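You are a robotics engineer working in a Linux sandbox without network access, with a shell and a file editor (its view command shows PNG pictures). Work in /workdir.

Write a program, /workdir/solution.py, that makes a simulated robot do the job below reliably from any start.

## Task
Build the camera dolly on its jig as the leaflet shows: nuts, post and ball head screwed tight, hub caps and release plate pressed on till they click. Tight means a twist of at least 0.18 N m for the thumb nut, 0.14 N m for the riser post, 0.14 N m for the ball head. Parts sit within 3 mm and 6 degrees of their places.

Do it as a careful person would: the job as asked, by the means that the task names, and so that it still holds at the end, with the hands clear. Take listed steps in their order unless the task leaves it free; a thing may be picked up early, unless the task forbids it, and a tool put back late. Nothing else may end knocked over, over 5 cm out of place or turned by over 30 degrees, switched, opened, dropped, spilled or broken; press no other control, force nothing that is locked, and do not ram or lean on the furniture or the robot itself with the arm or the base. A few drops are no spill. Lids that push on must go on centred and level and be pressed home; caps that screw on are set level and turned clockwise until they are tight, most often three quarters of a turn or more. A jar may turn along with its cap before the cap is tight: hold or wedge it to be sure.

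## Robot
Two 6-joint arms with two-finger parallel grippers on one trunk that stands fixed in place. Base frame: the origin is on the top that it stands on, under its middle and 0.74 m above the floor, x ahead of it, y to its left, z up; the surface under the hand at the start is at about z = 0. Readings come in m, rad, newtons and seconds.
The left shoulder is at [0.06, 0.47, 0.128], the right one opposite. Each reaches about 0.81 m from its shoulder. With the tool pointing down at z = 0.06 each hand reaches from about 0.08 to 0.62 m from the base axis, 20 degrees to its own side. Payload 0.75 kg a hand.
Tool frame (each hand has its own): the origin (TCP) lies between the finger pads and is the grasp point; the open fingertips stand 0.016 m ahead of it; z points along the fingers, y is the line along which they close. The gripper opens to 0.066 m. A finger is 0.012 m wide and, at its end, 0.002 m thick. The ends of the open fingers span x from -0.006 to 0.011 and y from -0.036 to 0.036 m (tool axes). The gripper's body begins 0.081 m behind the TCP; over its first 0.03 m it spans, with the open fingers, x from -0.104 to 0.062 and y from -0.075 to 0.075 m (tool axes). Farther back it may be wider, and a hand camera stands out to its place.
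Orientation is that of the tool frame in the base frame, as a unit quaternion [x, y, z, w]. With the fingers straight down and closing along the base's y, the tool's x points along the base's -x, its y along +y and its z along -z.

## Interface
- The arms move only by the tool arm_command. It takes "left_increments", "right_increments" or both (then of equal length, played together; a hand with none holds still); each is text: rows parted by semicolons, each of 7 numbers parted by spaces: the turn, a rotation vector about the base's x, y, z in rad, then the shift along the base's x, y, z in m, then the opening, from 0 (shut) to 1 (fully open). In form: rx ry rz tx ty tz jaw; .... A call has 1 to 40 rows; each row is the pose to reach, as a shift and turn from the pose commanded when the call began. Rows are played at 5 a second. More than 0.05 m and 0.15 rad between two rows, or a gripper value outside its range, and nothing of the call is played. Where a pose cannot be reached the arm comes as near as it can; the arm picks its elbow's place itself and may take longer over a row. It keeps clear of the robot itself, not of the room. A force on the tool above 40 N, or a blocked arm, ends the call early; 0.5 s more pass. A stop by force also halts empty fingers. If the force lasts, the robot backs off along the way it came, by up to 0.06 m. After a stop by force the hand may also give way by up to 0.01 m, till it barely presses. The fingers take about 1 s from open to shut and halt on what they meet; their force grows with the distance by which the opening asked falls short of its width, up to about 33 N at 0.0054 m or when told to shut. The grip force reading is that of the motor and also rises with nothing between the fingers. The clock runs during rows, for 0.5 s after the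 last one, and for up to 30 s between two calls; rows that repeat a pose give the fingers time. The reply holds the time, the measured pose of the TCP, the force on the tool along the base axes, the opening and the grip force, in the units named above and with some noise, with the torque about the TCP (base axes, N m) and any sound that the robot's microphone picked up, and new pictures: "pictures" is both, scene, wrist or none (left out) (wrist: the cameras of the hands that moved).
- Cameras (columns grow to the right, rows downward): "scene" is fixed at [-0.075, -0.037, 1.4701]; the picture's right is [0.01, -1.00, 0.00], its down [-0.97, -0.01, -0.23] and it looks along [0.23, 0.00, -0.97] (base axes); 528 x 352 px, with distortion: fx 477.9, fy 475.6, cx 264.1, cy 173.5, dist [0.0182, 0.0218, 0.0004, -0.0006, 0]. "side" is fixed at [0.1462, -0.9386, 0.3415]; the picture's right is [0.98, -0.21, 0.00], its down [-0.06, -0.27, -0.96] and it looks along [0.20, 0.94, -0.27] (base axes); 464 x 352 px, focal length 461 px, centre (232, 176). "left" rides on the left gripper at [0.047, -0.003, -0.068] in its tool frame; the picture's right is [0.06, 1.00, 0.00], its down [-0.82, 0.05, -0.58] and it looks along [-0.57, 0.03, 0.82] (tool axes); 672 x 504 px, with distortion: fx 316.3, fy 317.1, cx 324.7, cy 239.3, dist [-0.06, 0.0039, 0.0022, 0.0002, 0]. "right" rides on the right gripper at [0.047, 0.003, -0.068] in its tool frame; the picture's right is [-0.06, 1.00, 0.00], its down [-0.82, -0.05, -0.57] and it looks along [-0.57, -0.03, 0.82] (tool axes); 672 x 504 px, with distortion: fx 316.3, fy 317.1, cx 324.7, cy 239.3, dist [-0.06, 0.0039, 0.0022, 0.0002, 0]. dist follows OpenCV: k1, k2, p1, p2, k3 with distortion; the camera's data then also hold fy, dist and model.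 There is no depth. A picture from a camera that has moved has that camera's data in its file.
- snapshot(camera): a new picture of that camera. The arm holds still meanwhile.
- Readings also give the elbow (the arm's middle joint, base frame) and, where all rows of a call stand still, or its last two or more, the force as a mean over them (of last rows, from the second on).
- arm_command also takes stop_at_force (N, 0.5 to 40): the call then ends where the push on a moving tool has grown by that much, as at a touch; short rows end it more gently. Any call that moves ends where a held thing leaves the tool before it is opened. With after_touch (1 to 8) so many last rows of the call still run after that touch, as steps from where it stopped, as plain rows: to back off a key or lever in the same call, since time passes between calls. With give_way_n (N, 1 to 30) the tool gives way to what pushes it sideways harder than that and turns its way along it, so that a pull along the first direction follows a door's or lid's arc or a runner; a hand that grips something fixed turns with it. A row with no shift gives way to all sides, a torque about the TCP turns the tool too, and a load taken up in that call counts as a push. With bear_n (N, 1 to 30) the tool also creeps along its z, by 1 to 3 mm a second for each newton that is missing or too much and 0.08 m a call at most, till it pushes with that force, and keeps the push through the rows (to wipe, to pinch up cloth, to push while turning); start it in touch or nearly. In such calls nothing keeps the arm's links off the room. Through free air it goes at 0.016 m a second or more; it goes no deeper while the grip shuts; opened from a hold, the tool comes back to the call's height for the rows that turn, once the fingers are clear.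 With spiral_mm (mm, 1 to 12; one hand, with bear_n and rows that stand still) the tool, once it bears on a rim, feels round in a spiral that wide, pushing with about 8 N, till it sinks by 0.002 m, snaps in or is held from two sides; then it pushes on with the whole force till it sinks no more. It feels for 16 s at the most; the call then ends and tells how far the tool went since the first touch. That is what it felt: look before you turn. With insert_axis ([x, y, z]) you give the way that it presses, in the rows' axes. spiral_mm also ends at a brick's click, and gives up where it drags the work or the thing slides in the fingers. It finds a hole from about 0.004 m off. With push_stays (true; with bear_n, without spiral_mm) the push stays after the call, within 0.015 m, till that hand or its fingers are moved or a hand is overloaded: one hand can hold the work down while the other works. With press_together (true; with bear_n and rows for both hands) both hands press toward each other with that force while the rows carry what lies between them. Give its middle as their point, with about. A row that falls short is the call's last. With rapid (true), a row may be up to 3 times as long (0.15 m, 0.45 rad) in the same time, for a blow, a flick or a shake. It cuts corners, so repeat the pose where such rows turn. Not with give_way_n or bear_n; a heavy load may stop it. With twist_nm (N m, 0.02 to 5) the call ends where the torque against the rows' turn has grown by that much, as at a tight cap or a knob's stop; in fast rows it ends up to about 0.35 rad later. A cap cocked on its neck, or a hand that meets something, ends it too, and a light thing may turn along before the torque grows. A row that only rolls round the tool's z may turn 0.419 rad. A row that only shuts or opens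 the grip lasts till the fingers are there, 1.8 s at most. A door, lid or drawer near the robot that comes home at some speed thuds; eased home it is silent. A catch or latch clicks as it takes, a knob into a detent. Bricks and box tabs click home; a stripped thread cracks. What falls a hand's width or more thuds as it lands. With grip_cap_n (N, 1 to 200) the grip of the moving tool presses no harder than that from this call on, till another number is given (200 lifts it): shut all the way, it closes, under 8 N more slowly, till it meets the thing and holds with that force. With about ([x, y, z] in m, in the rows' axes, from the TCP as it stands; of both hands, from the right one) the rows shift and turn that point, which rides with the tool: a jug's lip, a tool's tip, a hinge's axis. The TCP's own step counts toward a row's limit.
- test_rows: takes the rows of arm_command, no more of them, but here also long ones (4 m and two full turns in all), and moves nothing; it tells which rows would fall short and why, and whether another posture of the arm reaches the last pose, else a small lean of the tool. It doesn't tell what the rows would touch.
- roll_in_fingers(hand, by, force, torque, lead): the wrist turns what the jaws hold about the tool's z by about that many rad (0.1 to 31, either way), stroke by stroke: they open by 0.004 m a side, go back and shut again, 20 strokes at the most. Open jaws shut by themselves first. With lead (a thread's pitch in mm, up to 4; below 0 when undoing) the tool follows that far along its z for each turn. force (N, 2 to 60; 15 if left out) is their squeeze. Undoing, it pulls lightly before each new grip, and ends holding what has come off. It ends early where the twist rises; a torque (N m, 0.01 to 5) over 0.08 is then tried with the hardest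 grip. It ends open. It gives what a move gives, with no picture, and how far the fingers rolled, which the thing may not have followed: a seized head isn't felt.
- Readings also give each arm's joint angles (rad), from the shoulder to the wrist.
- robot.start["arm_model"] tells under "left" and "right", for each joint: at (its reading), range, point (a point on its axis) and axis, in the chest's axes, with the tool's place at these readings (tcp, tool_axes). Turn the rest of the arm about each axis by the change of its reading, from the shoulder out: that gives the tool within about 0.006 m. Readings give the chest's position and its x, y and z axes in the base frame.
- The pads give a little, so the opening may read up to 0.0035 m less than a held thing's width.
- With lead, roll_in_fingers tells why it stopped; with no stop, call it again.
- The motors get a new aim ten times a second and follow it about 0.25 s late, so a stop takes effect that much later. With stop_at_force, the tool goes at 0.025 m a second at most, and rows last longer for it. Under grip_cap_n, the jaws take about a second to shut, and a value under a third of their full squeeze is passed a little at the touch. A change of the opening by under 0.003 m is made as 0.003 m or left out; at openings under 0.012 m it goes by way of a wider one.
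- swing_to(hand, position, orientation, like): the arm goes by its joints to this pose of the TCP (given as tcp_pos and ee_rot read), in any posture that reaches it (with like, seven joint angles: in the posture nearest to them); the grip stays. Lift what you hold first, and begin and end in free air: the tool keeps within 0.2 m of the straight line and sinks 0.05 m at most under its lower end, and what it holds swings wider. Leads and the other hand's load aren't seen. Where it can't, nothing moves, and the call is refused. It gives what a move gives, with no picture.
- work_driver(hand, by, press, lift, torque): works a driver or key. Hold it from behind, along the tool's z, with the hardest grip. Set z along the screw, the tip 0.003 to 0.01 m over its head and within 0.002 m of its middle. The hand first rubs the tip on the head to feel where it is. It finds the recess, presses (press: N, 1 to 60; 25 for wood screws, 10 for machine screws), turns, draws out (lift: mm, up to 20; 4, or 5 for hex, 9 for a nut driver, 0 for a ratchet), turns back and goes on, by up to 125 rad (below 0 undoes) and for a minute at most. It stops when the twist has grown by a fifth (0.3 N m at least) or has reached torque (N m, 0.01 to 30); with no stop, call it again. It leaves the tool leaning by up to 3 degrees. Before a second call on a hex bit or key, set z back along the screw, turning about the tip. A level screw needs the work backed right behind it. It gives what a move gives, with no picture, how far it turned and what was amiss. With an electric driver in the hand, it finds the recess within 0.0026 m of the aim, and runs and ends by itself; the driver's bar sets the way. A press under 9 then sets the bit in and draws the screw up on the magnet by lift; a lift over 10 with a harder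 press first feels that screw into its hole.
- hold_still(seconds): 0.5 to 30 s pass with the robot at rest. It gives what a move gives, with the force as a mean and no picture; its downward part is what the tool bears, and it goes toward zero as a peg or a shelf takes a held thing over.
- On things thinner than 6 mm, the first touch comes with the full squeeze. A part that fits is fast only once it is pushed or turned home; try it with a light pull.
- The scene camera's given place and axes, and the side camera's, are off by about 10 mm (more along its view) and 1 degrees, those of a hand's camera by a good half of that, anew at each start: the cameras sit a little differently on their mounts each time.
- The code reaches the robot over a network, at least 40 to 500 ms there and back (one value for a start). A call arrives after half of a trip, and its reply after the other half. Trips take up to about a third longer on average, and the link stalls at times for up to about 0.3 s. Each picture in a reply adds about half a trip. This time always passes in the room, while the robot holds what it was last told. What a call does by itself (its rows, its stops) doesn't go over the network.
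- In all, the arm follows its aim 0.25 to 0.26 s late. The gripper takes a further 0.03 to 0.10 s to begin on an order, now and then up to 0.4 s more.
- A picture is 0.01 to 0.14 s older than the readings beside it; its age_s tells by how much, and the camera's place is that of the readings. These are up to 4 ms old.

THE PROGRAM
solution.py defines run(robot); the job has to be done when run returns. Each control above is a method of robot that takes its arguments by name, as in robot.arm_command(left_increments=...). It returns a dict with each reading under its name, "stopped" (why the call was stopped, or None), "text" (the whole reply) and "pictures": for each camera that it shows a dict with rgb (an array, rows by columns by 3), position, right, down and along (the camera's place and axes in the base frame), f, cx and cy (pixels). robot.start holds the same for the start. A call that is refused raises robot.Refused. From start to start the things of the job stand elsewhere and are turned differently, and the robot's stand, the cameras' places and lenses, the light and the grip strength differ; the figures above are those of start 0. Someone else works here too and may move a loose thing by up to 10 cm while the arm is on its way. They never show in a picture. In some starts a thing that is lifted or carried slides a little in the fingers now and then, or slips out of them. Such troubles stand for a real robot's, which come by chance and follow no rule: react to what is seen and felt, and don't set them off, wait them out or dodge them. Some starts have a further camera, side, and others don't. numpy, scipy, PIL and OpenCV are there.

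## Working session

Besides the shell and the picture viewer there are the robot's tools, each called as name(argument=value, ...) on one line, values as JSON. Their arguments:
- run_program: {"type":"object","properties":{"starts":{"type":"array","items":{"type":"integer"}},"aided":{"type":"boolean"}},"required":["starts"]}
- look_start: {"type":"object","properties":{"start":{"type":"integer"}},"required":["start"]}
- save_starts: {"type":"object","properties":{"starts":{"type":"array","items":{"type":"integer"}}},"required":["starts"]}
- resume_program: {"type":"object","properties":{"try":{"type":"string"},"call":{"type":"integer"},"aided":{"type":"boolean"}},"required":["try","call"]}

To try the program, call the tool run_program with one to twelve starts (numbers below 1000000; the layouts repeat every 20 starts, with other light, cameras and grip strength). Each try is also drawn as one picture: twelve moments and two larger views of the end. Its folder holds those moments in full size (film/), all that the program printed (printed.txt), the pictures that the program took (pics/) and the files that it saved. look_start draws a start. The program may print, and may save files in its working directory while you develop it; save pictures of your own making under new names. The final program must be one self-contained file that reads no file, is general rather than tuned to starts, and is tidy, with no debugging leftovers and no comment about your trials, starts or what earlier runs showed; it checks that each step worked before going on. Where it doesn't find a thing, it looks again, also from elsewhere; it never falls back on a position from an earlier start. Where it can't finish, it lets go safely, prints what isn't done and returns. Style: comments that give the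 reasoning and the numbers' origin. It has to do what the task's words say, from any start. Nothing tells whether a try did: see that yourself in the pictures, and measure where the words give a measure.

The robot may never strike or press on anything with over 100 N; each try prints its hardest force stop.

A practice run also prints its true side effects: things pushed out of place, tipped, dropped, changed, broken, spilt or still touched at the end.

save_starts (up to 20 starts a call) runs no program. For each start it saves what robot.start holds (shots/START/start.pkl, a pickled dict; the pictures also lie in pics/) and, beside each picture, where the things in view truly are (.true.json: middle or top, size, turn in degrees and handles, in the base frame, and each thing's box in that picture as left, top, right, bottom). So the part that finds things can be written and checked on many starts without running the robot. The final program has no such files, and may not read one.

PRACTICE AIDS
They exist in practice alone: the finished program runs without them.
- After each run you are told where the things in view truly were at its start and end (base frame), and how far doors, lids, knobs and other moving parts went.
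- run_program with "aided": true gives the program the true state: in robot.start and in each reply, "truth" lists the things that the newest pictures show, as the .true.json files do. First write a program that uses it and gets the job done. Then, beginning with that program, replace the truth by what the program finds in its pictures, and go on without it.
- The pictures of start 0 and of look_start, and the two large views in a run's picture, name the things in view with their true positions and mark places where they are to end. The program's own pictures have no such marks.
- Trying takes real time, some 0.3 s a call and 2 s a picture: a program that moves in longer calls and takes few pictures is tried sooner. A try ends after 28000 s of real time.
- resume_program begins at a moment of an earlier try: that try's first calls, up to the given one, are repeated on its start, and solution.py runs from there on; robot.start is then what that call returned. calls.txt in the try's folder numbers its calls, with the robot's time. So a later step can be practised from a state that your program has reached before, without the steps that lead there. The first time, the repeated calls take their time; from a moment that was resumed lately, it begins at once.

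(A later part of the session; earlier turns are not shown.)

```bash
cd /workdir; cat src/f_kind.py src/h_plan.py
```

```text
# ---------------------------------------------------------------------------------------------
# The kinds of part: how they can lie and how they can be held
# ---------------------------------------------------------------------------------------------

STEEPEST = 58 * DEG     # tilted further, the hand meets the bench before the fingers meet a part


class Grasp:
    """The tool's pose T on a part: the pads' point pad (mm, tool frame) comes to at (mm, part
    frame), the fingers close along y and are pitched about it (degrees) from straight behind.
    Some grasps can mount the part. With some it is set down tipped, to fall flat by itself."""

    def __init__(self, at, y, pitch, width, pad=(3, 0, 11), cost=0.0, mounts=False, behind=EZ,
                 tip=None):
        R = axes(rot(y * pitch * DEG) @ -behind, y)
        self.T = pose(R, (at - R @ pad) * MM)
        self.width, self.cost, self.mounts, self.tip = width * MM, cost, mounts, tip


class Kind:
    """turns map the shape onto itself, and twins nearly do. rests are the directions in the
    part that point up where it can be set down; others are those in which it may be found.
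    A screwed part has a torque to reach and a thread's lead. gloss is the share of a polished
    part that, upright, may mirror the ground rather than show its own tint."""

    def __init__(self, name, shape, tint, turns, grasps, rests, others=(), twins=(), torque=0,
                 lead=0, gloss=0):
        self.name, self.shape, self.tint, self.gloss = name, shape, tint, gloss
        self.torque, self.lead = torque, lead * MM
        self.round, self.reversible = len(turns) > 4, turns[-1][2, 2] < 0
        self.turns, self.twins = (np.array([pose(R, shape.middle - R @ shape.middle) for R in Rs])
                                  for Rs in (turns, twins))
        self.grasps = [g for g in grasps if all(
            clearance(shape, np.eye(4), *finger, MM) > 0
            for finger in fingers(g.T, g.width + 3 * MM))]
        self.rests = [unit(up) for up in rests]
        self.ups = self.rests + [unit(up) for up in others]

    def lying(self, up, count):
        """Orientations with that direction up, all round the compass."""
        R = turn_onto(up, EZ) if up[2] > -0.999 else rot(EY * np.pi)
        same = sum(norm(turn[:3, :3] @ up - up) < 1e-3 for turn in self.turns)
        return [rot(EZ * 2 * np.pi * k / count) @ R for k in range(max(count // same, 1))]

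    def levelled(self, T):
        """A round part's pose, spun so that its y axis is level."""
        if not self.round or abs(T[2, 2]) > 0.999:
            return T
        return pose(axes(T[:3, 2], np.cross(EZ, T[:3, 2])), T[:3, 3])


def leaning(degrees, towards=EX):
    return EZ * np.cos(degrees * DEG) + towards * np.sin(degrees * DEG)


SPINS = [rot(EZ * k * 15 * DEG) for k in range(24)]
HALF_TURNS = [rot(axis * np.pi) for axis in (0 * EZ, EZ, EY, EX)]
PITCHES = range(-180, 180, 15)
ON_AXIS = (0, 0, 10)    # what is to be screwed is held on the axis that the wrist rolls about

# An axle that lies on its side is rolled past its tipping point (36 degrees) and let go.
AXLES = Kind('axle', AXLE, silver, HALF_TURNS,
             [Grasp((x, 0, 10.5), EY, pitch, 22, cost=abs(x) / 40, mounts=not x and abs(pitch) < 20)
              for x in (0, 14, -14, 27, -27) for pitch in (0, 15, -15, 35, -35)]
             + [Grasp((x, 5, 8), EZ, 0, 16, cost=abs(x) / 40, behind=EY,
                      tip=pose(rot(EX * 44 * DEG))) for x in (0, 20, -20)]
             + [Grasp((x, 0, 8), EY, 0, 8, pad=(3, 0, 13), cost=2) for x in (46, -46)],
             [EZ], [EY])
NUTS = Kind('thumb nut', NUT, red, SPINS,
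            [Grasp((0, 0, 9), EY, 0, 28, ON_AXIS, mounts=True)]
            + [Grasp((0, 0, 9.5 if abs(pitch) <= 90 else 6.3), EY, pitch, 28, (3, 0, 12))
               for pitch in PITCHES],
            [EZ, EX, -EX], [leaning(a) for a in (25, 50, 130, 155, 180)], HALF_TURNS[2:3],
            torque=0.18, lead=1)
# Wheels and caps go on with the hand leaning outward and its camera over the pin.
WHEELS = Kind('wheel', WHEEL, orange, SPINS + [R @ HALF_TURNS[2] for R in SPINS],
              [Grasp((0, 0, 11), EY, pitch, 52, (3, 0, 8), mounts=-80 < pitch < -40)
               for pitch in range(-90, 90, 15)], [EZ, EX, -EX])
CAPS = Kind('hub cap', CAP, black, SPINS,
            [Grasp((0, 0, 8), EY, pitch, 16.3, (3.5, 0, 13.8), mounts=-80 < pitch < -40)
             for pitch in PITCHES], [EZ, EX, -EX], [-EZ], HALF_TURNS[2:3])
POSTS = Kind('riser post', POST, silver, SPINS,
             [Grasp((0, 0, 25), EY, 0, 24.8, ON_AXIS, mounts=True)]
             + [Grasp((0, 0, 21), EY, pitch, 24.8, (3, 0, 10)) for pitch in PITCHES],
             [EZ, EX, -EX], [], HALF_TURNS[2:3], torque=0.14, lead=1.6, gloss=0.6)
# The ball head lies on its base's rim and its clamp's edge, 78 degrees from upright.
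HEADS = Kind('ball head', HEAD, black, HALF_TURNS[:2],
             [Grasp((0, 0, 50), y, 0, width, ON_AXIS, mounts=True)
              for y, width in ((EY, 43.4), (EX, 46.7))]
             + [Grasp((0, 0, 50), y, pitch, width, (3, 0, 9), cost=1.5)
                for y, width in ((EY, 43.4), (EX, 46.7)) for pitch in PITCHES]
             + [Grasp((0, 0, 20), R[:, 0], pitch * s, 34.2, (3, 0, 10))
                for R in SPINS[:12] for pitch in (42, 50, 65, 80, 130) for s in (1, -1)],
             [EZ] + [leaning(78, way) for way in (EX, EY, -EX, -EY)],
             [-EZ, leaning(68, unit(EX + EY)), leaning(68, unit(EX - EY))], SPINS[1:12],
             torque=0.14, lead=1.6)
# The plate goes on held by its ends, where the clamp's stops are lower than its rails.
PLATES = Kind('release plate', PLATE, blue, HALF_TURNS[:2],
              [Grasp((0, 0, 7), EX, 0, 40, (3, 0, 12.6), mounts=True)]
              + [Grasp((0, 0, 7), y, pitch, width, (3, 0, 14))
                 for y, width in ((EY, 34), (EX, 40)) for pitch in PITCHES],
              [EZ, EX, EY, -EX, -EY], [leaning(a, way) for a in (22, 162) for way in (EX, EY)],
              [rot(EZ * 90 * DEG), *HALF_TURNS[2:]])
DECKS = Kind('deck', DECK, lambda rgb: np.maximum(black(rgb), silver(rgb)), HALF_TURNS[:1], [], [])
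COUNTS = {AXLES: 2, NUTS: 2, WHEELS: 4, CAPS: 4, POSTS: 1, HEADS: 1, PLATES: 1}


class Part:
    """seat is the seat that it is on, if any; it is mounted once it is known to be fast there."""

    def __init__(self, kind, T):
        self.kind, self.shape, self.T = kind, kind.shape, T
        self.seat, self.mounted = None, False

    @property
    def middle(self):
        return carry(self.T, self.shape.middle)


# ---------------------------------------------------------------------------------------------
# Planning: which hand takes a part how, and where it is set down to be taken anew
# ---------------------------------------------------------------------------------------------

# A way to hold a part where it is. turn is the part's symmetry that the grasp is used with, and
# slack is how far each finger stands off before it closes.
Way = collections.namedtuple('Way', 'cost arm grasp turn tool slack')
# What it costs to get a part onto its seat from some hold, and where it is set down next, if so.
Onward = collections.namedtuple('Onward', 'cost place')
SET_DOWN_COST = 4
HOVER = 45 * MM
SPOTS = [np.array([x, y * s, 0]) * MM for s in (1, -1) for x, y in [(-118, 55), (0, 105)] + [
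    (x, y) for x in (-110, -42, 0, 55, 105) for y in (115, 185, 275, 340) if x or y > 200]]


class Seat:
    """A part's place: its pose on its bearer, how far out from there (mm) the two first meet,
    and how far out it still is when it has slid on and has to be screwed or pressed. part is the
    one that is on it, if any, and spun is how far that has been screwed (rad)."""

    def __init__(self, kind, bearer, T, entry, stop=0.0):
        self.kind, self.bearer, self.on_bearer = kind, bearer, T
        self.entry, self.stop = entry * MM, stop * MM
        self.part, self.spun = None, 0.0

    def occupy(self, part):
        """Notes that a part, or none, is on the seat."""
        if self.part:
            self.part.seat = None
        self.part = part
        if part:
            part.seat = self

    @property
    def T(self):
        return self.bearer.T @ self.on_bearer

    def out(self, by):
        return self.T @ pose(p=EZ * by)

    def turn(self, T):
        """The turn with which a part that is about at T would sit squarely."""
        D, middle = inv(self.T) @ T, self.kind.shape.middle
        if not (self.kind.round or self.kind.torque):
            return min(self.kind.turns, key=lambda turn: norm(gap(turn, D)[3:]))
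        R = turn_onto(D[:3, 2], EZ * np.sign(D[2, 2])) @ D[:3, :3]
        return pose(R, middle - R @ middle)

    def offset(self, T):
        """How far a part's pose is off the seat's axis, out along it, and askew."""
        D = inv(self.T) @ T
        if self.kind.reversible and D[2, 2] < 0:
            D = D @ self.kind.turns[-1]
        return norm(D[:2, 3]), D[2, 3], angle(D[:3, 2], EZ)

    def bears(self, part):
        """Whether a part is some of the way on."""
        off, out, askew = self.offset(part.T)
        return off < 3.5 * MM and -3 * MM < out < self.entry - 1.5 * MM and askew < 12 * DEG

    def rests(self, part):
        """Whether a part lies squarely on the seat, if perhaps not down in it."""
        off, out, askew = self.offset(part.T)
        return off < 2 * MM and out < self.entry + 1.5 * MM and askew < 10 * DEG

    def is_home(self, part):
        """The task allows 3 mm and 6 degrees."""
        off, out, askew = self.offset(part.T)
        return max(off, abs(out)) < 2.5 * MM and askew < 5.5 * DEG


class Planner(Scene):
    def backed(self, arm, tool, by=HOVER, lean=12 * DEG):
        T = shifted(tool, -tool[:3, 2] * by)
        return arm.leaned(T, lean if arm.solve(T) is not None else 12 * DEG)

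    def strain(self, arm, tool, lean):
        """The tool's pose, leaned if need be, and how awkward it is; None if out of reach."""
        leaned = arm.leaned(tool, lean)
        q = arm.solve(leaned, 0.15)
        if q is None or q[2] < arm.crook + 0.22:
            return None
        margins = np.r_[q - arm.limits[:, 0], arm.limits[:, 1] - q, q[4] - 0.2, q[2] - arm.crook]
        return leaned, (20 * angle(leaned[:3, 2], tool[:3, 2]) + 0.1 * abs(q[5])
                        + 8 * np.sum(np.maximum(0.6 - margins, 0) ** 2))

    def elbow_room(self, arm, grasp, tool, things):
        """The slack that leaves the fingers most room on their way in, and that room."""
        poses = [arm.solve(self.backed(arm, tool, by)) for by in (0, 12 * MM, 27 * MM, HOVER)]
        best = (0, 0)
        for slack in (5 * MM, 3.5 * MM, 2 * MM) if all(q is not None for q in poses) else ():
            room = slack
            for q in poses:
                if room > best[1]:
                    room = self.room(arm.body(q, min(grasp.width + 2 * slack, OPEN)), things,
                                     room, 4 * MM)
            best = max(best, (slack, room), key=lambda b: b[1])
            if room == slack:
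                break
        # Nor may the fingers close on something else, such as a cradle's rails.
        shut = self.room(fingers(tool, grasp.width), things, 3 * MM, 4 * MM) if best[1] else 0
        return best[0], min(best[1], shut + 2 * MM) if shut > 0 else 0

    def way(self, arm, grasp, part, poses, limit=np.inf, seat=None):
        """The best way to hold a part with a grasp at any of the (turn, pose) given, or None."""
        options, best, screw = [], None, seat and part.kind.torque
        for turn, T in poses:
            tool = T @ grasp.T
            tilt = np.arccos(np.clip(-tool[2, 2], -1, 1))
            cost = grasp.cost + (tilt / (35 * DEG)) ** 2 + 6 * tool[2, 1] ** 2
            level = abs(tool[2, 1]) < 0.6 or grasp.tip is not None
            if tilt < STEEPEST and level and cost < limit:
                reach = self.strain(arm, tool, (2.5 if screw else 4) * DEG)
                if reach and screw:     # the first stroke must be long enough to catch the thread
                    roll = arm.roll(arm.solve(reach[0]))
                    reach = (reach[0], reach[1] + 0.5 * (roll + 3)) if roll < 0 else None
                if reach:
                    options.append((cost + reach[1], turn, reach[0]))
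        # The grasps for mounting from above are made to pass close over the bearer.
        skimmed = seat.bearer.shape if seat and seat.T[2, 2] > 0.7 else None
        things = [(shape, T) for shape, T in self.obstacles(arm, part, other_arm=False)
                  if shape is not skimmed] if options else []
        for cost, turn, tool in sorted(options, key=lambda option: option[0]):
            if cost < limit:
                slack, room = self.elbow_room(arm, grasp, tool, things)
                cost += (5 - room / MM) ** 2 / 3
                if room > 0.3 * MM and cost < limit:
                    best, limit = Way(cost, arm, grasp, turn, tool, slack), cost
        return best

    def way_at(self, arm, grasp, part, T, limit=np.inf, setting_down=False):
        poses = [(turn, T @ turn) for turn in part.kind.turns]
        if setting_down and grasp.tip is not None:
            poses = [(turn, rested(part.shape, T @ grasp.tip)) for turn, T in poses]
        return self.way(arm, grasp, part, poses, limit)

    def way_on(self, arm, grasp, part, seat):
        """A screwed part may go on at any angle."""
        turns = [pose(R) for R in SPINS] if part.kind.torque else part.kind.turns
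        return self.way(arm, grasp, part, [(turn, seat.T @ turn) for turn in turns],
                        seat=seat) if grasp.mounts else None

    def way_in_place(self, seat, arms):
        """The best way to take hold anew of the part that is on a seat."""
        part = seat.part
        poses = [(turn, part.T @ turn) for turn in part.kind.turns]
        ways = [self.way(arm, grasp, part, poses, seat=seat)
                for arm in arms for grasp in part.kind.grasps if grasp.mounts]
        if not any(ways):
            raise Trouble(f'there is no way to take hold of the {part.kind.name}')
        return min(filter(None, ways),
                   key=lambda way: way.cost + 2 * self.failures[way.arm, way.grasp])

    def places(self, part, rests):
        """Poses on free spots of the mat in which a part can be set down."""
        things = self.obstacles(self.arms[0], part, other_arm=False)
        places = [rested(part.shape, pose(R, spot - R @ part.shape.middle))
                  for spot in SPOTS if all(norm(spot - p) > 0.04 for p in self.taken)
                  for up in rests for R in part.kind.lying(up, 8)]
        return [part.kind.levelled(T) for T in places
                if np.all(np.abs(carry(T, part.shape.corners)[:, :2]) < MAT_HALF - 5 * MM)
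                and self.room([(part.shape, T)], things, 12 * MM, 13 * MM) >= 12 * MM]

    def via_set_down(self, part, onward, rests, holds):
        """What each of the holds costs if the part is set down and then goes on as in onward."""
        places = []
        for T in self.places(part, rests):
            cost = np.inf
            for (arm, grasp), rest in sorted(onward.items(), key=lambda item: item[1].cost):
                way = self.way_at(arm, grasp, part, T, cost - rest.cost)
                cost = way.cost + rest.cost if way else cost
            # The middle of the mat is where a part that falls is least likely to be lost.
            places.append(Onward(cost + SET_DOWN_COST + 2 * norm(T[:2, 3]), T))
        found = {}
        for cost, T in sorted(places, key=lambda place: place.cost):
            for arm, grasp in holds if cost < np.inf else ():
                limit = found[arm, grasp].cost - 0.5 if (arm, grasp) in found else np.inf
                way = self.way_at(arm, grasp, part, T, limit - cost, True)
                if way:
                    found[arm, grasp] = Onward(cost + way.cost, T)
        return found

    def plan(self, seat, parts, arms):
        """The part to take for a seat, the way to take it, and where to set it down, if at all."""
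        kind = seat.kind
        holds = list(itertools.product(self.arms, kind.grasps))
        picks, plans = {}, []
        for part in parts:
            part.T = kind.levelled(part.T)
            ways = [self.way_at(*hold, part, part.T) for hold in holds]
            picks[part] = {(way.arm, way.grasp): way for way in ways if way}
        for set_downs in range(3):
            for part in parts:
                ways = [self.way_on(*hold, part, seat) for hold in holds if hold[0] in arms]
                onward = {(way.arm, way.grasp): Onward(way.cost, None) for way in ways if way}
                if set_downs == 2:
                    onward = self.via_set_down(part, onward, kind.rests[:1], holds)
                if set_downs:
                    onward = self.via_set_down(part, onward, kind.rests if set_downs == 2
                                               else kind.rests[:1], picks[part])
                # A way that has failed before counts for less each time. A part beside the jig
                # goes first, before others are mounted over it.
                urge = 3 * (abs(part.middle[1]) < 0.11)
                plans += [(way.cost + onward[hold].cost + 2 * self.failures[hold] - urge,
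                           set_downs, part, way, onward[hold].place)
                          for hold, way in picks[part].items() if hold in onward]
            best = min(plans, key=lambda plan: plan[0], default=None)
            if best and best[0] < (9, 30, np.inf)[set_downs]:
                trace('plan', kind.name, best[1], '%.1f' % best[0], best[3].arm.name, 'pick %.1f slack %.1f tilt %.0f' % (best[3].cost, best[3].slack * 1e3, angle(best[3].tool[:3, 2], -EZ) / DEG), best[2].middle * 1e3, None if best[4] is None else best[4][:3, 3] * 1e3)
                return best[2:]
        raise Trouble(f'there is no way to take the {kind.name} to its place')
```

```bash
cd /workdir; cat src/g_scene.py; sed -n 1,155p src/c_shape.py
```

```text
# ---------------------------------------------------------------------------------------------
# The scene: what is where, and the ways through it
# ---------------------------------------------------------------------------------------------

# Hand poses (x, y, z in mm and yaw in degrees; mirrored for the right hand) from which the
# cameras, looking straight down, show every spot of the mat and round it at least twice.
SURVEY = [(-10, 100, 190, 180), (70, 90, 220, 180), (80, 330, 200, -90), (10, 370, 220, -120),
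          (-50, 300, 190, 0), (-20, 290, 200, 120)]
WORK_AREA = np.array([0.30, 0.56])
Match = collections.namedtuple('Match', 'T score weight')
FOUND = 0.42        # the score of a fit: good ones have 0.6 to 0.85, those to nothing under 0.3
AMPLE = 25 * MM     # room kept on the way: fast moves cut their corners by a centimetre or more


class Scene:
    def __init__(self, robot):
        self.arms = [Arm(robot, 'left'), Arm(robot, 'right')]
        self.parts, self.deck, self.leaflet = [], Part(DECKS, np.eye(4)), pose(p=[0.17, 0, 0])
        self.decoys = []        # things that looked like parts and are none
        self.taken = []         # spots of the mat that turned out not to be free
        self.failures = collections.Counter()       # by (arm, grasp)
        self.last_seen = {}     # by kind: where a part that went missing was last

    def other(self, arm):
        return self.arms[arm is self.arms[0]]

    def loose(self, kind):
        return [part for part in self.parts if part.kind is kind and not part.mounted]

    def move(self, part, T):
        """Notes a new pose of a part, and so of all that sits on it."""
        for rider in self.parts:
            if rider.seat and rider.seat.bearer is part:
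                self.move(rider, T @ inv(part.T) @ rider.T)
        part.T = T

    # -- room to move -------------------------------------------------------------------------

    def fixtures(self):
        return [(shape, np.eye(4)) for shape in (JIG, *CRADLES)] + [(DECK, self.deck.T)]

    def obstacles(self, arm, but=None, other_arm=True):
        other = self.other(arm)
        return [*self.fixtures(), (LEAFLET, self.leaflet), (STAND, arm.base),
                *(other.body(other.q, other.width) if other_arm else []),
                *[(part.shape, part.T) for part in self.parts if part is not but]]

    def room(self, movers, things, enough, skim=0.0):
        """The movers' least gap to the things and (with skim added) to the ground, as far as it
        is under enough. The bulk of hand and arm is known less well, and is given 6 mm more."""
        centres = np.array([carry(T, shape.middle) for shape, T in things])
        radii = np.array([shape.radius for shape, _ in things])
        for shape, T in movers:
            more = 6 * MM if shape in (HAND, FOREARM) else 0
            P = carry(T, shape.probes)
            height = (P[:, 2] - ground(P, 2 * MM)).min() - more
            enough = min(enough, height + skim * (height > -MM / 2))
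            apart = np.linalg.norm(centres - carry(T, shape.middle), axis=1) - radii - shape.radius
            for k in np.flatnonzero(apart < enough + more):
                if enough > 0:
                    enough = clearance(shape, T, *things[k], enough + more) - more
        return enough

    def travel(self, arm, T, **options):
        """Takes the tool to T by the lowest way that has ample room."""
        goal, start = arm.solve(T), arm.tool()
        if goal is None:
            raise Trouble('a pose is out of reach')
        things, width = self.obstacles(arm, arm.held), max(arm.width, arm.jaw)

        def room_at(q):
            load = [(arm.held.shape, arm.tool(q) @ arm.grip)] if arm.held else []
            return self.room(arm.body(q, width) + load, things, AMPLE)

        ends, ways = [(start[:3, 3], room_at(arm.q)), (T[:3, 3], room_at(goal))], []
        # Any but a short way passes over whatever may have been moved into it: wheels are tallest.
        short = norm(gap(T, start)[:2]) < 0.04
        for height in [0] * short + [0.1, 0.125, 0.15, 0.18, 0.21, 0.25, 0.29]:
            stops = [arm.solve(arm.drawn_in(shifted(end, EZ * (height - end[2, 3]))), 0)
                     for end in (start, T) if end[2, 3] < height - 0.01]
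            stops = [arm.q] + [q for q in stops if q is not None] + [goal]
            path = [q for a, b in zip(stops, stops[1:]) for q in arm.joint_path(a, b)]
            # Near its ends, the way can't have much more room than they have.
            lack = max(min(AMPLE, *[room + norm(arm.tool(q)[:3, 3] - p) / 3 for p, room in ends])
                       - room_at(q) for q in path)
            ways.append((lack, height, path))
            if lack < 3 * MM:
                break
        lack, _, path = min(ways)
        if lack > 18 * MM:
            raise Trouble('there is no clear way')
        arm.expect(arm.follow(path, **options))

    def park(self, arm):
        """Puts an idle arm out of the other's way."""
        T = arm.tool()
        if T[1, 3] * arm.side < 0.27 or T[2, 3] < 0.12:
            R = turn_onto(T[:3, 2], -EZ) @ T[:3, :3]
            R = R if arm.solve(pose(R, [0, 0.33 * arm.side, 0.17])) is not None else DOWN
            self.travel(arm, pose(R, [0, 0.33 * arm.side, 0.17]))

    # -- looking ------------------------------------------------------------------------------

    def picture(self, arm, free=True):
        view, other = arm.view(), self.other(arm)
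        slid = arm.locate(view, free)
        if slid is not None:
            self.leaflet = slid @ self.leaflet
            for each in self.arms:
                each.move_base(slid)
        view.robot = [*other.body(other.q, other.width), (STAND, arm.base)]
        return view

    def evidence(self, view, tint, but=None):
        """For each pixel, from -1 to 1, whether it shows something unknown of that tint."""
        like = [*fingers(view.tool, view.width), (LEAFLET, self.leaflet)]
        unlike = []
        (like if tint is black else unlike).extend([*view.robot, (DECK, self.deck.T)])
        (like if tint is orange else unlike).extend(self.fixtures()[:-1])
        for part in self.parts:
            if part is not but:
                (like if part.kind.tint is tint else unlike).append((part.shape, part.T))
        e = 2 * tint(view.smooth) - 1
        e = np.where(silhouette(view, unlike), np.maximum(e, 0), e)
        return np.where(grown(silhouette(view, like), 2), 0, e).astype(np.float32)

    def blockers(self, point, but=None):
        things = [*self.fixtures(), *[(p.shape, p.T) for p in self.parts if p is not but]]
        return [(shape, T) for shape, T in things if shape not in CRADLES
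                and norm(carry(T, shape.middle) - point) < shape.radius + 0.05]

    def match(self, kind, T, seen, cov, blockers, reaches=(8, 6, 4, 3, 2, 2)):
        """Fits a part to views and their evidence. Of two fits to one thing, the one that
        accounts for more edge weighs more."""
        T, edges, length = fit(kind.shape, kind.tint, T, [v for v, _ in seen], cov, reaches,
                               blockers)
        pro, told = np.sum([agreement(*pair, kind.shape, T) for pair in seen], axis=0)
        filled = max(pro, 0) / (told - kind.gloss * abs(T[2, 2]) * (told - pro) + 20)
        return Match(T, np.sqrt(edges * length / (length + 5) * filled),
                     (edges - 0.3) * length * filled)

    def guesses(self, kind, view, evidence, pixel, raised):
        """The likeliest ways in which a part could lie at a pixel, by its silhouette."""
        shape = kind.shape

        def lying_at(pixel, R):
            T = pose(R, EZ * 0.02 - R @ shape.middle)
            for _ in range(2):
                height = carry(T, shape.middle)[2]
                T = pose(R, view.on_level([pixel], height)[0] - R @ shape.middle)
                T = shifted(T, EZ * (DECK_Z - carry(T, shape.corners)[:, 2].min())) \
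                    if raised else rested(shape, T)
            return T

        distance = norm(view.on_level([pixel], 0.02)[0] - view.T[:3, 3])
        scale = 20 / (shape.radius * view.f / distance)     # the part spans about 40 pixels
        patch = cv2.warpAffine(cv2.GaussianBlur(evidence, (0, 0), 0.4 / scale),
                               np.c_[np.eye(2) * scale, 44 - pixel * scale], (89, 89))
        found = []
        for up in kind.ups:
            tried = []
            for R in kind.lying(up, 32 if kind is AXLES else 16):
                inside = silhouette(view, [(shape, lying_at(pixel, R))], (61, 61),
                                    pixel - 30 / scale, scale)
                stencil = np.float32(1.5 * inside - 0.5 * grown(inside, 3))
                _, score, _, (x, y) = cv2.minMaxLoc(cv2.matchTemplate(patch, stencil, cv2.TM_CCORR))
                told = np.abs(stencil) * (0.3 + 0.7 * np.abs(patch[y:y + 61, x:x + 61]))
                tried.append((score / (told.sum() + 1), R, np.array([x, y]) - 14))
            found += sorted(tried, key=lambda f: -f[0])[:3]
        least = max(0.4, max(f[0] for f in found) - 0.15)
        return [lying_at(pixel + shift / scale, R) for score, R, shift in found if score > least]

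    def seated(self, kind, T, seen, blockers):
        """A fit made exact by the ground, if the part stands on it: flat, where that fits."""
        shape, down = kind.shape, rested(kind.shape, T)
        if abs(down[2, 3] - T[2, 3]) > 4 * MM:
            return T
        free = self.match(kind, down, seen, spread(3, 0.5, 3, 4), blockers)
        up = T[2, :3]
        face = unit(np.round(up) if not kind.round else
                    up * ([0, 0, 1] if abs(up[2]) > 0.7 else [1, 1, 0]))
        if angle(up, face) < 12 * DEG:
            R = turn_onto(T[:3, :3] @ face, EZ) @ T[:3, :3]
            flat = rested(shape, pose(R, carry(T, shape.middle) - R @ shape.middle))
            flat = self.match(kind, flat, seen, spread(3, 0.1, 0.2, 4), blockers)
            if flat.weight > 0.85 * free.weight:
                return flat.T
        return free.T

    def best_views(self, seen, p):
        return sorted((pair for pair in seen if in_sight(pair[0], p[None])[0]),
                      key=lambda pair: norm(pair[0].T[:3, 3] - p))[:3]

    def spot_in_cradles(self, views):
        """Notes the wheels and caps that lie in their cradles, the caps' mouths to the deck."""
        for kind, cradles in ((WHEELS, CRADLES[:4]), (CAPS, CRADLES[4:])):
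            seen = [(view, self.evidence(view, kind.tint)) for view in views]
            for cradle in cradles:
                R = axes(EY * np.sign(cradle.middle[1]), EX)
                T = rested(kind.shape, pose(R, cradle.middle - R @ kind.shape.middle))
                pairs = self.best_views(seen, T[:3, 3])
                if pairs:
                    found = self.match(kind, T, pairs, spread(1.5, 0.2, 1, 3), [], (4, 3, 2, 2))
                    if found.score > 0.5:
                        self.parts.append(Part(kind, found.T))

    def spot(self, kind, views):
        """Looks for the parts of a kind that aren't known, and notes those that it finds."""
        wanted = COUNTS[kind] - sum(part.kind is kind for part in self.parts)
        seen = [(view, self.evidence(view, kind.tint)) for view in views] if wanted else []
        size = np.sort(kind.shape.high - kind.shape.low)
        blobs, found, tried = [], [], []
        for view, evidence in seen:
            mask = cv2.morphologyEx(np.uint8(evidence > 0), cv2.MORPH_OPEN, np.ones((3, 3)))
            mask = cv2.morphologyEx(mask, cv2.MORPH_CLOSE, np.ones((5, 5)))
            _, _, stats, centres = cv2.connectedComponentsWithStats(mask)
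            for area, pixel in zip(stats[1:, 4], centres[1:]):
                p = view.on_level([pixel], 0.02)[0]
                distance = norm(p - view.T[:3, 3])
                share = area / (view.f / distance) ** 2 / (0.65 * size[1] * size[2])
                if np.all(np.abs(p[:2]) < WORK_AREA) and distance < 0.42 and 0.2 < share < 4:
                    blobs.append((distance + 0.2 * abs(np.log(share)), p, view, evidence, pixel))
        for _, p, view, evidence, pixel in sorted(blobs, key=lambda blob: blob[0]):
            near = lambda q: norm((p - q)[:2]) < 0.8 * kind.shape.radius
            if sum(map(near, tried)) > 2 or any(near(part.middle) and score > 0.7
                                                for score, part in found):
                continue
            tried.append(p)
            guesses = self.guesses(kind, view, evidence, pixel, False)
            if np.all(np.abs(view.on_level([pixel], 0.055)[0, :2]) < [0.1, 0.05]):
                guesses += self.guesses(kind, view, evidence, pixel, True)
            pairs, blockers = self.best_views(seen, p) or [(view, evidence)], self.blockers(p)
            fits = [self.match(kind, T, pairs, spread(5, 4, 10, 10), blockers) for T in guesses]
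            best = max(fits, key=lambda f: f.weight, default=None)
            if best and best.score > 0.4 and kind is HEADS:     # its clamp may be turned any way
                best = self.untwinned(kind, best, pairs, spread(3, 1.5, 6, 6), blockers, True)
            if best and best.score > 0.5 and all(   # it can't lie inside something else
                    clearance(kind.shape, best.T, *thing, 0) > -5 * MM for thing in blockers):
                part = Part(kind, self.seated(kind, best.T, pairs, blockers))
                # Other things lie about on the bench, so far from the mat a fit counts less.
                beyond = np.max(np.abs(part.middle[:2]) - MAT_HALF) > 0.06
                decoy = any(k is kind and norm(q - part.middle) < 0.012 for k, q in self.decoys)
                found.append((best.score - 0.12 * beyond - 0.3 * decoy, part))
        for score, part in sorted(found, key=lambda f: -f[0]):
            if all(norm(part.middle - known.middle) > 0.8 * kind.shape.radius
                   for known in self.loose(kind)):
                trace('spot', kind.name, '%.2f' % score, part.middle * 1e3, part.T[2, :3], wanted)
                if wanted and score > 0.47:
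                    self.parts.append(part)
                    wanted -= 1
                elif not wanted:
                    self.decoys.append((kind, part.middle))
        return found

    def untwinned(self, kind, best, seen, cov, blockers, lying):
        """Of a fit and those of its twins, the one that accounts for clearly most."""
        twins = [self.match(kind, best.T @ twin, seen, cov, blockers)
                 for twin in kind.twins if lying or twin[2, 2] > 0]
        other = max(twins, key=lambda f: f.weight, default=best)
        trace('   twin %.1f %.1f' % (best.weight, other.weight))
        return other if other.weight > 1.1 * abs(best.weight) else best

    def sight(self, part, T, views, cov, wider=None, lying=False):
        """Fits a known part from the pose T on and, if that goes badly, from further afield as
        well. One that lies about may be any way up, and stands on the ground."""
        kind, blockers = part.kind, self.blockers(part.middle, part)
        seen = [(view, self.evidence(view, kind.tint, part)) for view in views]
        best = self.match(kind, T, seen, cov, blockers)
        first = best.score
        if best.score < 0.62 and wider is not None:
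            steps = np.random.default_rng(0).multivariate_normal(np.zeros(6), wider, 24)
            other = max((self.match(kind, nudged(T, step), seen, cov + wider, blockers,
                                    (16, 12, 8, 6, 4, 3, 2, 2)) for step in steps),
                        key=lambda f: f.score)
            best = other if other.score > best.score + 0.05 else best
        best = self.untwinned(kind, best, seen, cov, blockers, lying)
        best = best._replace(T=self.seated(kind, best.T, seen, blockers)) if lying else best
        trace('  track', kind.name, '%.2f %.2f' % (first, best.score), gap(best.T, T) * 1e3, 'tilt %.1f' % (angle(best.T[:3, 2], EZ) / DEG))
        picture_of(views[-1], part.shape, best.T, kind.name + ' %.2f' % best.score)
        return best

    def track(self, part, views, cov, wider, lying=False):
        """Follows a part into new views. Returns if it was found."""
        found = self.sight(part, part.T, views, cov, wider, lying)
        part.T = found.T if found.score > FOUND else part.T
        return found.score > FOUND

    def track_lying(self, part, view):
        return self.track(part, [view], spread(3, 1.5, 4, 6), spread(7, 1, 8, 12), True)

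    def track_deck(self, views):
        """The deck has some play in its jig, and a knock can leave it riding on the jig's wall.
        So if much of it is in sight, a poor fit is started anew from all round, more freely."""
        blockers = [(part.shape, part.T) for part in self.parts] + [(JIG, np.eye(4))]

        def fitted(T, cov):
            return fit(DECK, DECKS.tint, T, views, cov, (8, 6, 4, 3, 2, 2), blockers)

        level = pose(turn_onto(self.deck.T[:3, 2], EZ) @ self.deck.T[:3, :3],
                     self.deck.T[:3, 3] * [1, 1, 0])
        T, edges, length = fitted(level, spread(1, 0.05, 0.05, 0.7))
        if edges < 0.4 and length > 150:
            other = max((fitted(pose(rot(EZ * yaw * DEG), EY * y * MM), spread(2, 1, 2, 1.5))
                         for y, yaw in itertools.product((-4, -2, 0, 2, 4), (-2, 0, 2))),
                        key=lambda f: f[1])
            trace('  deck first %.2f other %.2f' % (edges, other[1]))
            T, edges, length = other if other[1] > max(edges + 0.15, 0.45) else (T, edges, length)
        trace('  deck %.2f %.0f' % (edges, length), gap(T, np.eye(4)) * 1e3)
        picture_of(views[0], DECK, T, 'deck %.2f' % edges)
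        if edges > 0.25 and length > 100:
            self.move(self.deck, T)

    def find_leaflet(self, views):
        """Fits the card's foot, then its ends, to where paper begins in the pictures."""
        papers = [silver(view.smooth) for view in views]

        def step(T, inner, outer):
            total = 0
            for view, paper in zip(views, papers):
                pixels = view.project(carry(T, np.array([inner, outer])))
                ok = np.all((pixels > 0) & (pixels < np.array(paper.shape[::-1]) - 1), (0, 2))
                x, y = pixels[:, ok].astype(int).T
                total += (paper[y, x] @ [1, -1]).sum()
            return total

        up, foot = leaning(29), np.outer(np.linspace(-0.15, 0.15, 40), EY)
        T = max((pose(rot(EZ * yaw * DEG), EX * x) for yaw in range(-9, 10)
                 for x in np.arange(0.14, 0.26, 0.003)),
                key=lambda T: step(T, foot + up * 0.004, foot - EX * 0.003))
        side = np.outer(np.linspace(0.005, 0.12, 30), up)
        inner, outer = (np.r_[side + EY * y, side - EY * y] for y in (0.206, 0.214))
        self.leaflet = max((T @ pose(p=EY * y) for y in np.arange(-0.15, 0.15, 0.003)),
                           key=lambda T: step(T, inner, outer))

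    def tour(self, arms):
        """Pictures of the whole work area, which also calibrate the arms."""
        views = []
        for arm in arms:
            self.park(self.other(arm))
            for x, y, z, yaw in SURVEY:
                R = rot(EZ * yaw * arm.side * DEG) @ rot(EY * 30 * DEG) @ DOWN
                self.travel(arm, arm.drawn_in(pose(R, np.array([x, y * arm.side, z]) * MM)),
                            picture=True)
                views.append(self.picture(arm))
        for view in views:
            if not view.on_grid:
                view.arm.locate(view, True)
        return views

    def look_at(self, arm, point, distance, unlike=()):
        """A view of a point, past the fingers, from another side than the views given."""
        things, choices = self.obstacles(arm), []
        ray = np.array([0, -np.sin(14 * DEG), np.cos(14 * DEG)])
        for spin, tilt in itertools.product(SPINS[::2], (-15, 0, 20)):
            C = pose(spin @ rot(EY * tilt * DEG) @ DOWN) @ arm.camera
            sight = C[:3, :3] @ ray
            T = pose(C[:3, :3], point - sight * distance) @ inv(arm.camera)
            q = arm.solve(T, 0.15)
            if q is not None:
                parallax = min([angle(sight, point - v.T[:3, 3]) for v in unlike], default=1)
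                choices.append((np.abs(q - arm.q).max() + 12 * max(0.7 - parallax, 0), T, q))
        for _, T, q in sorted(choices, key=lambda c: c[0]):
            if self.room(arm.body(q, arm.jaw), things, 0.02) >= 0.015:
                self.travel(arm, T, picture=True)
                return self.picture(arm)
        return None

    def look_round(self, point, distance):
        """Two views of a point, by the nearer arm."""
        arm = min(self.arms, key=lambda a: norm(carry(a.base, a.shoulder) - point))
        self.park(self.other(arm))
        arm.jaw, views = OPEN, []
        for _ in range(2):
            view = self.look_at(arm, point, distance, views)
            views += [view] if view else []
        return views

    def survey(self):
        for arm in self.arms:
            self.picture(arm)
            arm.resync()
        views = self.tour(self.arms)
        self.find_leaflet(views)
        self.track_deck(views)
        self.spot_in_cradles(views)
        for kind in (WHEELS, NUTS, PLATES, AXLES, CAPS, HEADS, POSTS):
            self.spot(kind, views)

    def search(self, kind, near):
        """Finds a part that isn't known: round where it was last, or else anywhere."""
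        known = len(self.loose(kind))
        for views in ([lambda: self.look_round(near * [1, 1, 0], 0.27)] * (near is not None)
                      + [lambda: self.tour(self.arms)]):
            self.spot(kind, views())
            if len(self.loose(kind)) > known:
                return
        raise Trouble(f'no {kind.name} is to be seen')


# ---------------------------------------------------------------------------------------------
# Shapes, as unions of convex solids. Sizes are in mm, measured with the hand cameras.
# ---------------------------------------------------------------------------------------------

def block(*spans):
    """A box's corners; a span is (from, to) or a width about the middle."""
    return np.array(list(itertools.product(*[s if np.ndim(s) else (-s / 2, s / 2)
                                             for s in spans]))) * MM


def rod(*rings, axis=2, at=(0, 0, 0)):
    """A turned solid's corners, from rings of (diameter, place along the axis)."""
    a = np.arange(24) * np.pi / 12
    points = [np.c_[d / 2 * np.cos(a), d / 2 * np.sin(a), np.full(24, z)] for d, z in rings]
    return (np.roll(np.concatenate(points), axis - 2, 1) + at) * MM


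class Shape:
    """marks are outlines drawn on its faces (holes, pads), each with that face's normal; seams
    are rings drawn round its z axis."""

    def __init__(self, *solids, marks=(), seams=(), spacing=1.6 * MM):
        self.solids, self.corners, self.faces = solids, np.concatenate(solids), []
        edges = [(a, b, n, n) for ring, n in marks for a, b in zip(ring, np.roll(ring, 1, 0))]
        edges += [(a, b, *[unit((a + b) * [1, 1, 0])] * 2)
                  for ring in seams for a, b in zip(ring, np.roll(ring, 1, 0))]
        for points in solids:
            hull = ConvexHull(points)
            self.faces.append(np.unique(hull.equations.round(7), axis=0))
            for i, j in np.argwhere(hull.neighbors > np.arange(hull.nsimplex)[:, None]):
                n, m = hull.equations[[i, hull.neighbors[i, j]], :3]
                if n @ m < 0.9999:
                    edges.append((*points[np.delete(hull.simplices[i], j)], n, m))
        samples = []
        for a, b, n, m in edges:
            count = int(norm(b - a) / spacing) + 1
            samples += [(a + (b - a) * (k + 0.5) / count, (b - a) / count, n, m)
                        for k in range(count)]
        # Points along the edges, the stretch that each stands for, and the faces that meet there.
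        self.points, self.stretch, self.n, self.m = np.array(samples).transpose(1, 0, 2)
        cosine = (self.n * self.m).sum(1)
        self.sharp = (cosine < 0.87) | (cosine > 0.99999)
        self.probes = np.r_[self.corners, self.points[self.sharp][::2]]
        self.low, self.high = self.corners.min(0), self.corners.max(0)
        self.middle = (self.low + self.high) / 2
        self.radius = np.linalg.norm(self.corners - self.middle, axis=1).max()

    def distance(self, points):
        """How far points lie outside, at least."""
        return np.min([(points @ f[:, :3].T + f[:, 3]).max(-1) for f in self.faces], 0)

    def hides(self, points, eye):
        hidden = np.zeros(len(points), bool)
        for f in self.faces:
            a, b = points @ f[:, :3].T + f[:, 3] + 1e-4, f[:, :3] @ eye + f[:, 3] + 1e-4
            t = a / (a - b + 1e-15)
            hidden |= (np.where(a > b, t, 0).max(1, initial=0)
                       < np.where(a > b, 1, t).min(1, initial=1))
        return hidden

    def contour(self, eye):
        """Which edge points show from there, and for those on an outline the way out of it."""
        ray = eye - self.points
        one, other = (ray * self.n).sum(1) > 0, (ray * self.m).sum(1) > 0
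        i = np.flatnonzero((one != other) | (one & self.sharp))
        i = i[~self.hides(self.points[i], eye)]
        return i, (self.n + self.m)[i] * (one != other)[i, None]


def clearance(a, A, b, B, enough):
    """The gap between shape a at pose A and shape b at B, as far as it is less than enough."""
    for one, other, T in ((a, b, inv(B) @ A), (b, a, inv(A) @ B)):
        P = carry(T, one.probes)
        P = P[np.all((P > other.low - enough) & (P < other.high + enough), axis=1)]
        if len(P):
            enough = min(enough, other.distance(P).min())
    return enough


def ground(points, beyond=0.0):
    """The height of mat or bench under points."""
    return MAT_Z * np.all(np.abs(points[..., :2]) < MAT_HALF + beyond, axis=-1)


def rested(shape, T):
    """T raised or lowered until the shape stands on mat or bench."""
    P = carry(T, shape.probes)
    return shifted(T, EZ * (ground(P, -1 * MM) - P[:, 2]).max())


# A part's z axis points back along the way that it goes on, from the face that leads.
AXLE = Shape(block(70, 22, (0, 16)),
             *[rod((8, 35 * s), (8, 66.3 * s), (6, 67.3 * s), axis=0, at=(0, 0, 8))
               for s in (1, -1)], marks=[(rod((7, 16)), EZ), (rod((7, 0)), -EZ)])
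NUT = Shape(rod((26.8, 4), (28.8, 5), (28.8, 13), (26.8, 14)), rod((15, 0), (15, 4)),
            marks=[(rod((7, 14)), EZ), (rod((7, 0)), -EZ)])
WHEEL = Shape(rod((46, 0), (52, 3), (52, 19), (46, 22)),
              marks=[(rod((d, z)), n) for d in (8.2, 22) for z, n in ((0, -EZ), (22, EZ))])
CAP = Shape(rod((16.3, 0), (16.3, 14), (12.5, 16)), marks=[(rod((8, 0)), -EZ)],
            seams=[rod((16.3, 9.8))])
POST = Shape(rod((24.8, 0), (24.8, 36)), rod((9.5, 36), (9.5, 44)), marks=[(rod((9.5, 0)), -EZ)],
             seams=[rod((24.8, 10)), rod((24.8, 32))])
HEAD = Shape(rod((34.2, 0), (34.2, 33), (26, 36)), rod((23, 36), (17, 40), (10, 42.5)),
             rod((10, 42), (10, 46.7)), block(46.7, 43.4, (46.7, 52.5)),
             *[block(32, (17.8 * s, 21.2 * s), (52.5, 56.5)) for s in (1, -1)],
             *[block((20.8 * s, 23.3 * s), 15, (52.5, 55.3)) for s in (1, -1)],
             marks=[(rod((9.5, 0)), -EZ)])
PLATE = Shape(block(40, 34, (0, 9)), rod((6.4, 9), (6.4, 14.3)),
              marks=[(block(34, (6 * s, 14 * s), (9, 9))[[0, 2, 6, 4]], EZ) for s in (1, -1)])

# The deck and its jig, in the mat's frame.
STUD_X, CHANNEL_Z, DECK_Z = 68 * MM, 41.5 * MM, 44.5 * MM
DECK = Shape(block(170, 64, (33.5, 41.5)), block(112, 64, (41.5, 44.5)),
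             *[block((80 * s, 85 * s), 64, (41.5, 44.5)) for s in (1, -1)],
             *[rod((6, 41.5), (6, 68), (4, 69), at=(68 * s, 0, 0)) for s in (1, -1)],
             rod((9.5, 44.5), (9.5, 53)))
JIG = Shape(block(184, 49, (11, 33.5)),
            *[block(64, (32.7 * s, 38.5 * s), (11, 40.5)) for s in (1, -1)],
            *[block((85.7 * s, 92 * s), 40, (33.5, 40.5)) for s in (1, -1)])
CRADLES = [Shape(*[block((near * s, far * s), length, (11, top)) + np.array([x, y, 0]) * MM
                   for s in (1, -1)], spacing=3 * MM)
           for x, near, far, length, top in ((5, 17, 21, 18, 18), (-80, 6.5, 11.5, 14.4, 14))
           for y in (-220, -150, 150, 220)]
# The leaflet is an A3 card that leans back by 29 degrees from its foot, with a prop behind it.
LEAFLET = Shape(np.r_[block((0, 144), 420, (0, 0)), block((144, 144), 420, (260, 260))],
                spacing=8 * MM)
# The robot's mast and the arms' feet, in the base frame.
STAND = Shape(rod((100, 0), (100, 60)), rod((50, 60), (50, 450)),
              *[rod((d, 0), (d, top), at=(60, y, 0)) for y in (470, -470)
                for d, top in ((180, 45), (100, 130))], spacing=15 * MM)


def finger(side):
    """A shut finger in the tool's frame. Only its end is pad; behind that it falls back."""
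    def solid(*sections):
        return np.concatenate([block(x, (y[0] * side, y[1] * side), (z, z))
                               for z, x, y in sections])
    return Shape(solid((16, (-3, 9), (0, 2)), (0, (-8.5, 12.5), (1.5, 9.5)),
                       (-22, (-16, 17), (3.5, 20)), (-55, (-27, 22), (6, 30))),
                 solid((-26, (10, 20), (5, 21)), (-40, (10, 30), (5, 29)),
                       (-75, (-22, 24), (5, 31))), spacing=3 * MM)


FINGERS = {1: finger(1), -1: finger(-1)}
# The fingers' rail, the hand's camera, the housing on the other side, and the wrist.
HAND = Shape(block((-24, 22), 152, (-97, -72)), block((20, 62), 34, (-95, -68)),
             block((-106, -35), 56, (-136, -94)), block((-36, 26), 70, (-200, -97)),
             spacing=7 * MM)
FOREARM = Shape(block(70, 70, (0, 310)), spacing=10 * MM)


def fingers(tool, width):
    return [(FINGERS[s], tool @ pose(p=EY * s * width / 2)) for s in (1, -1)]
```

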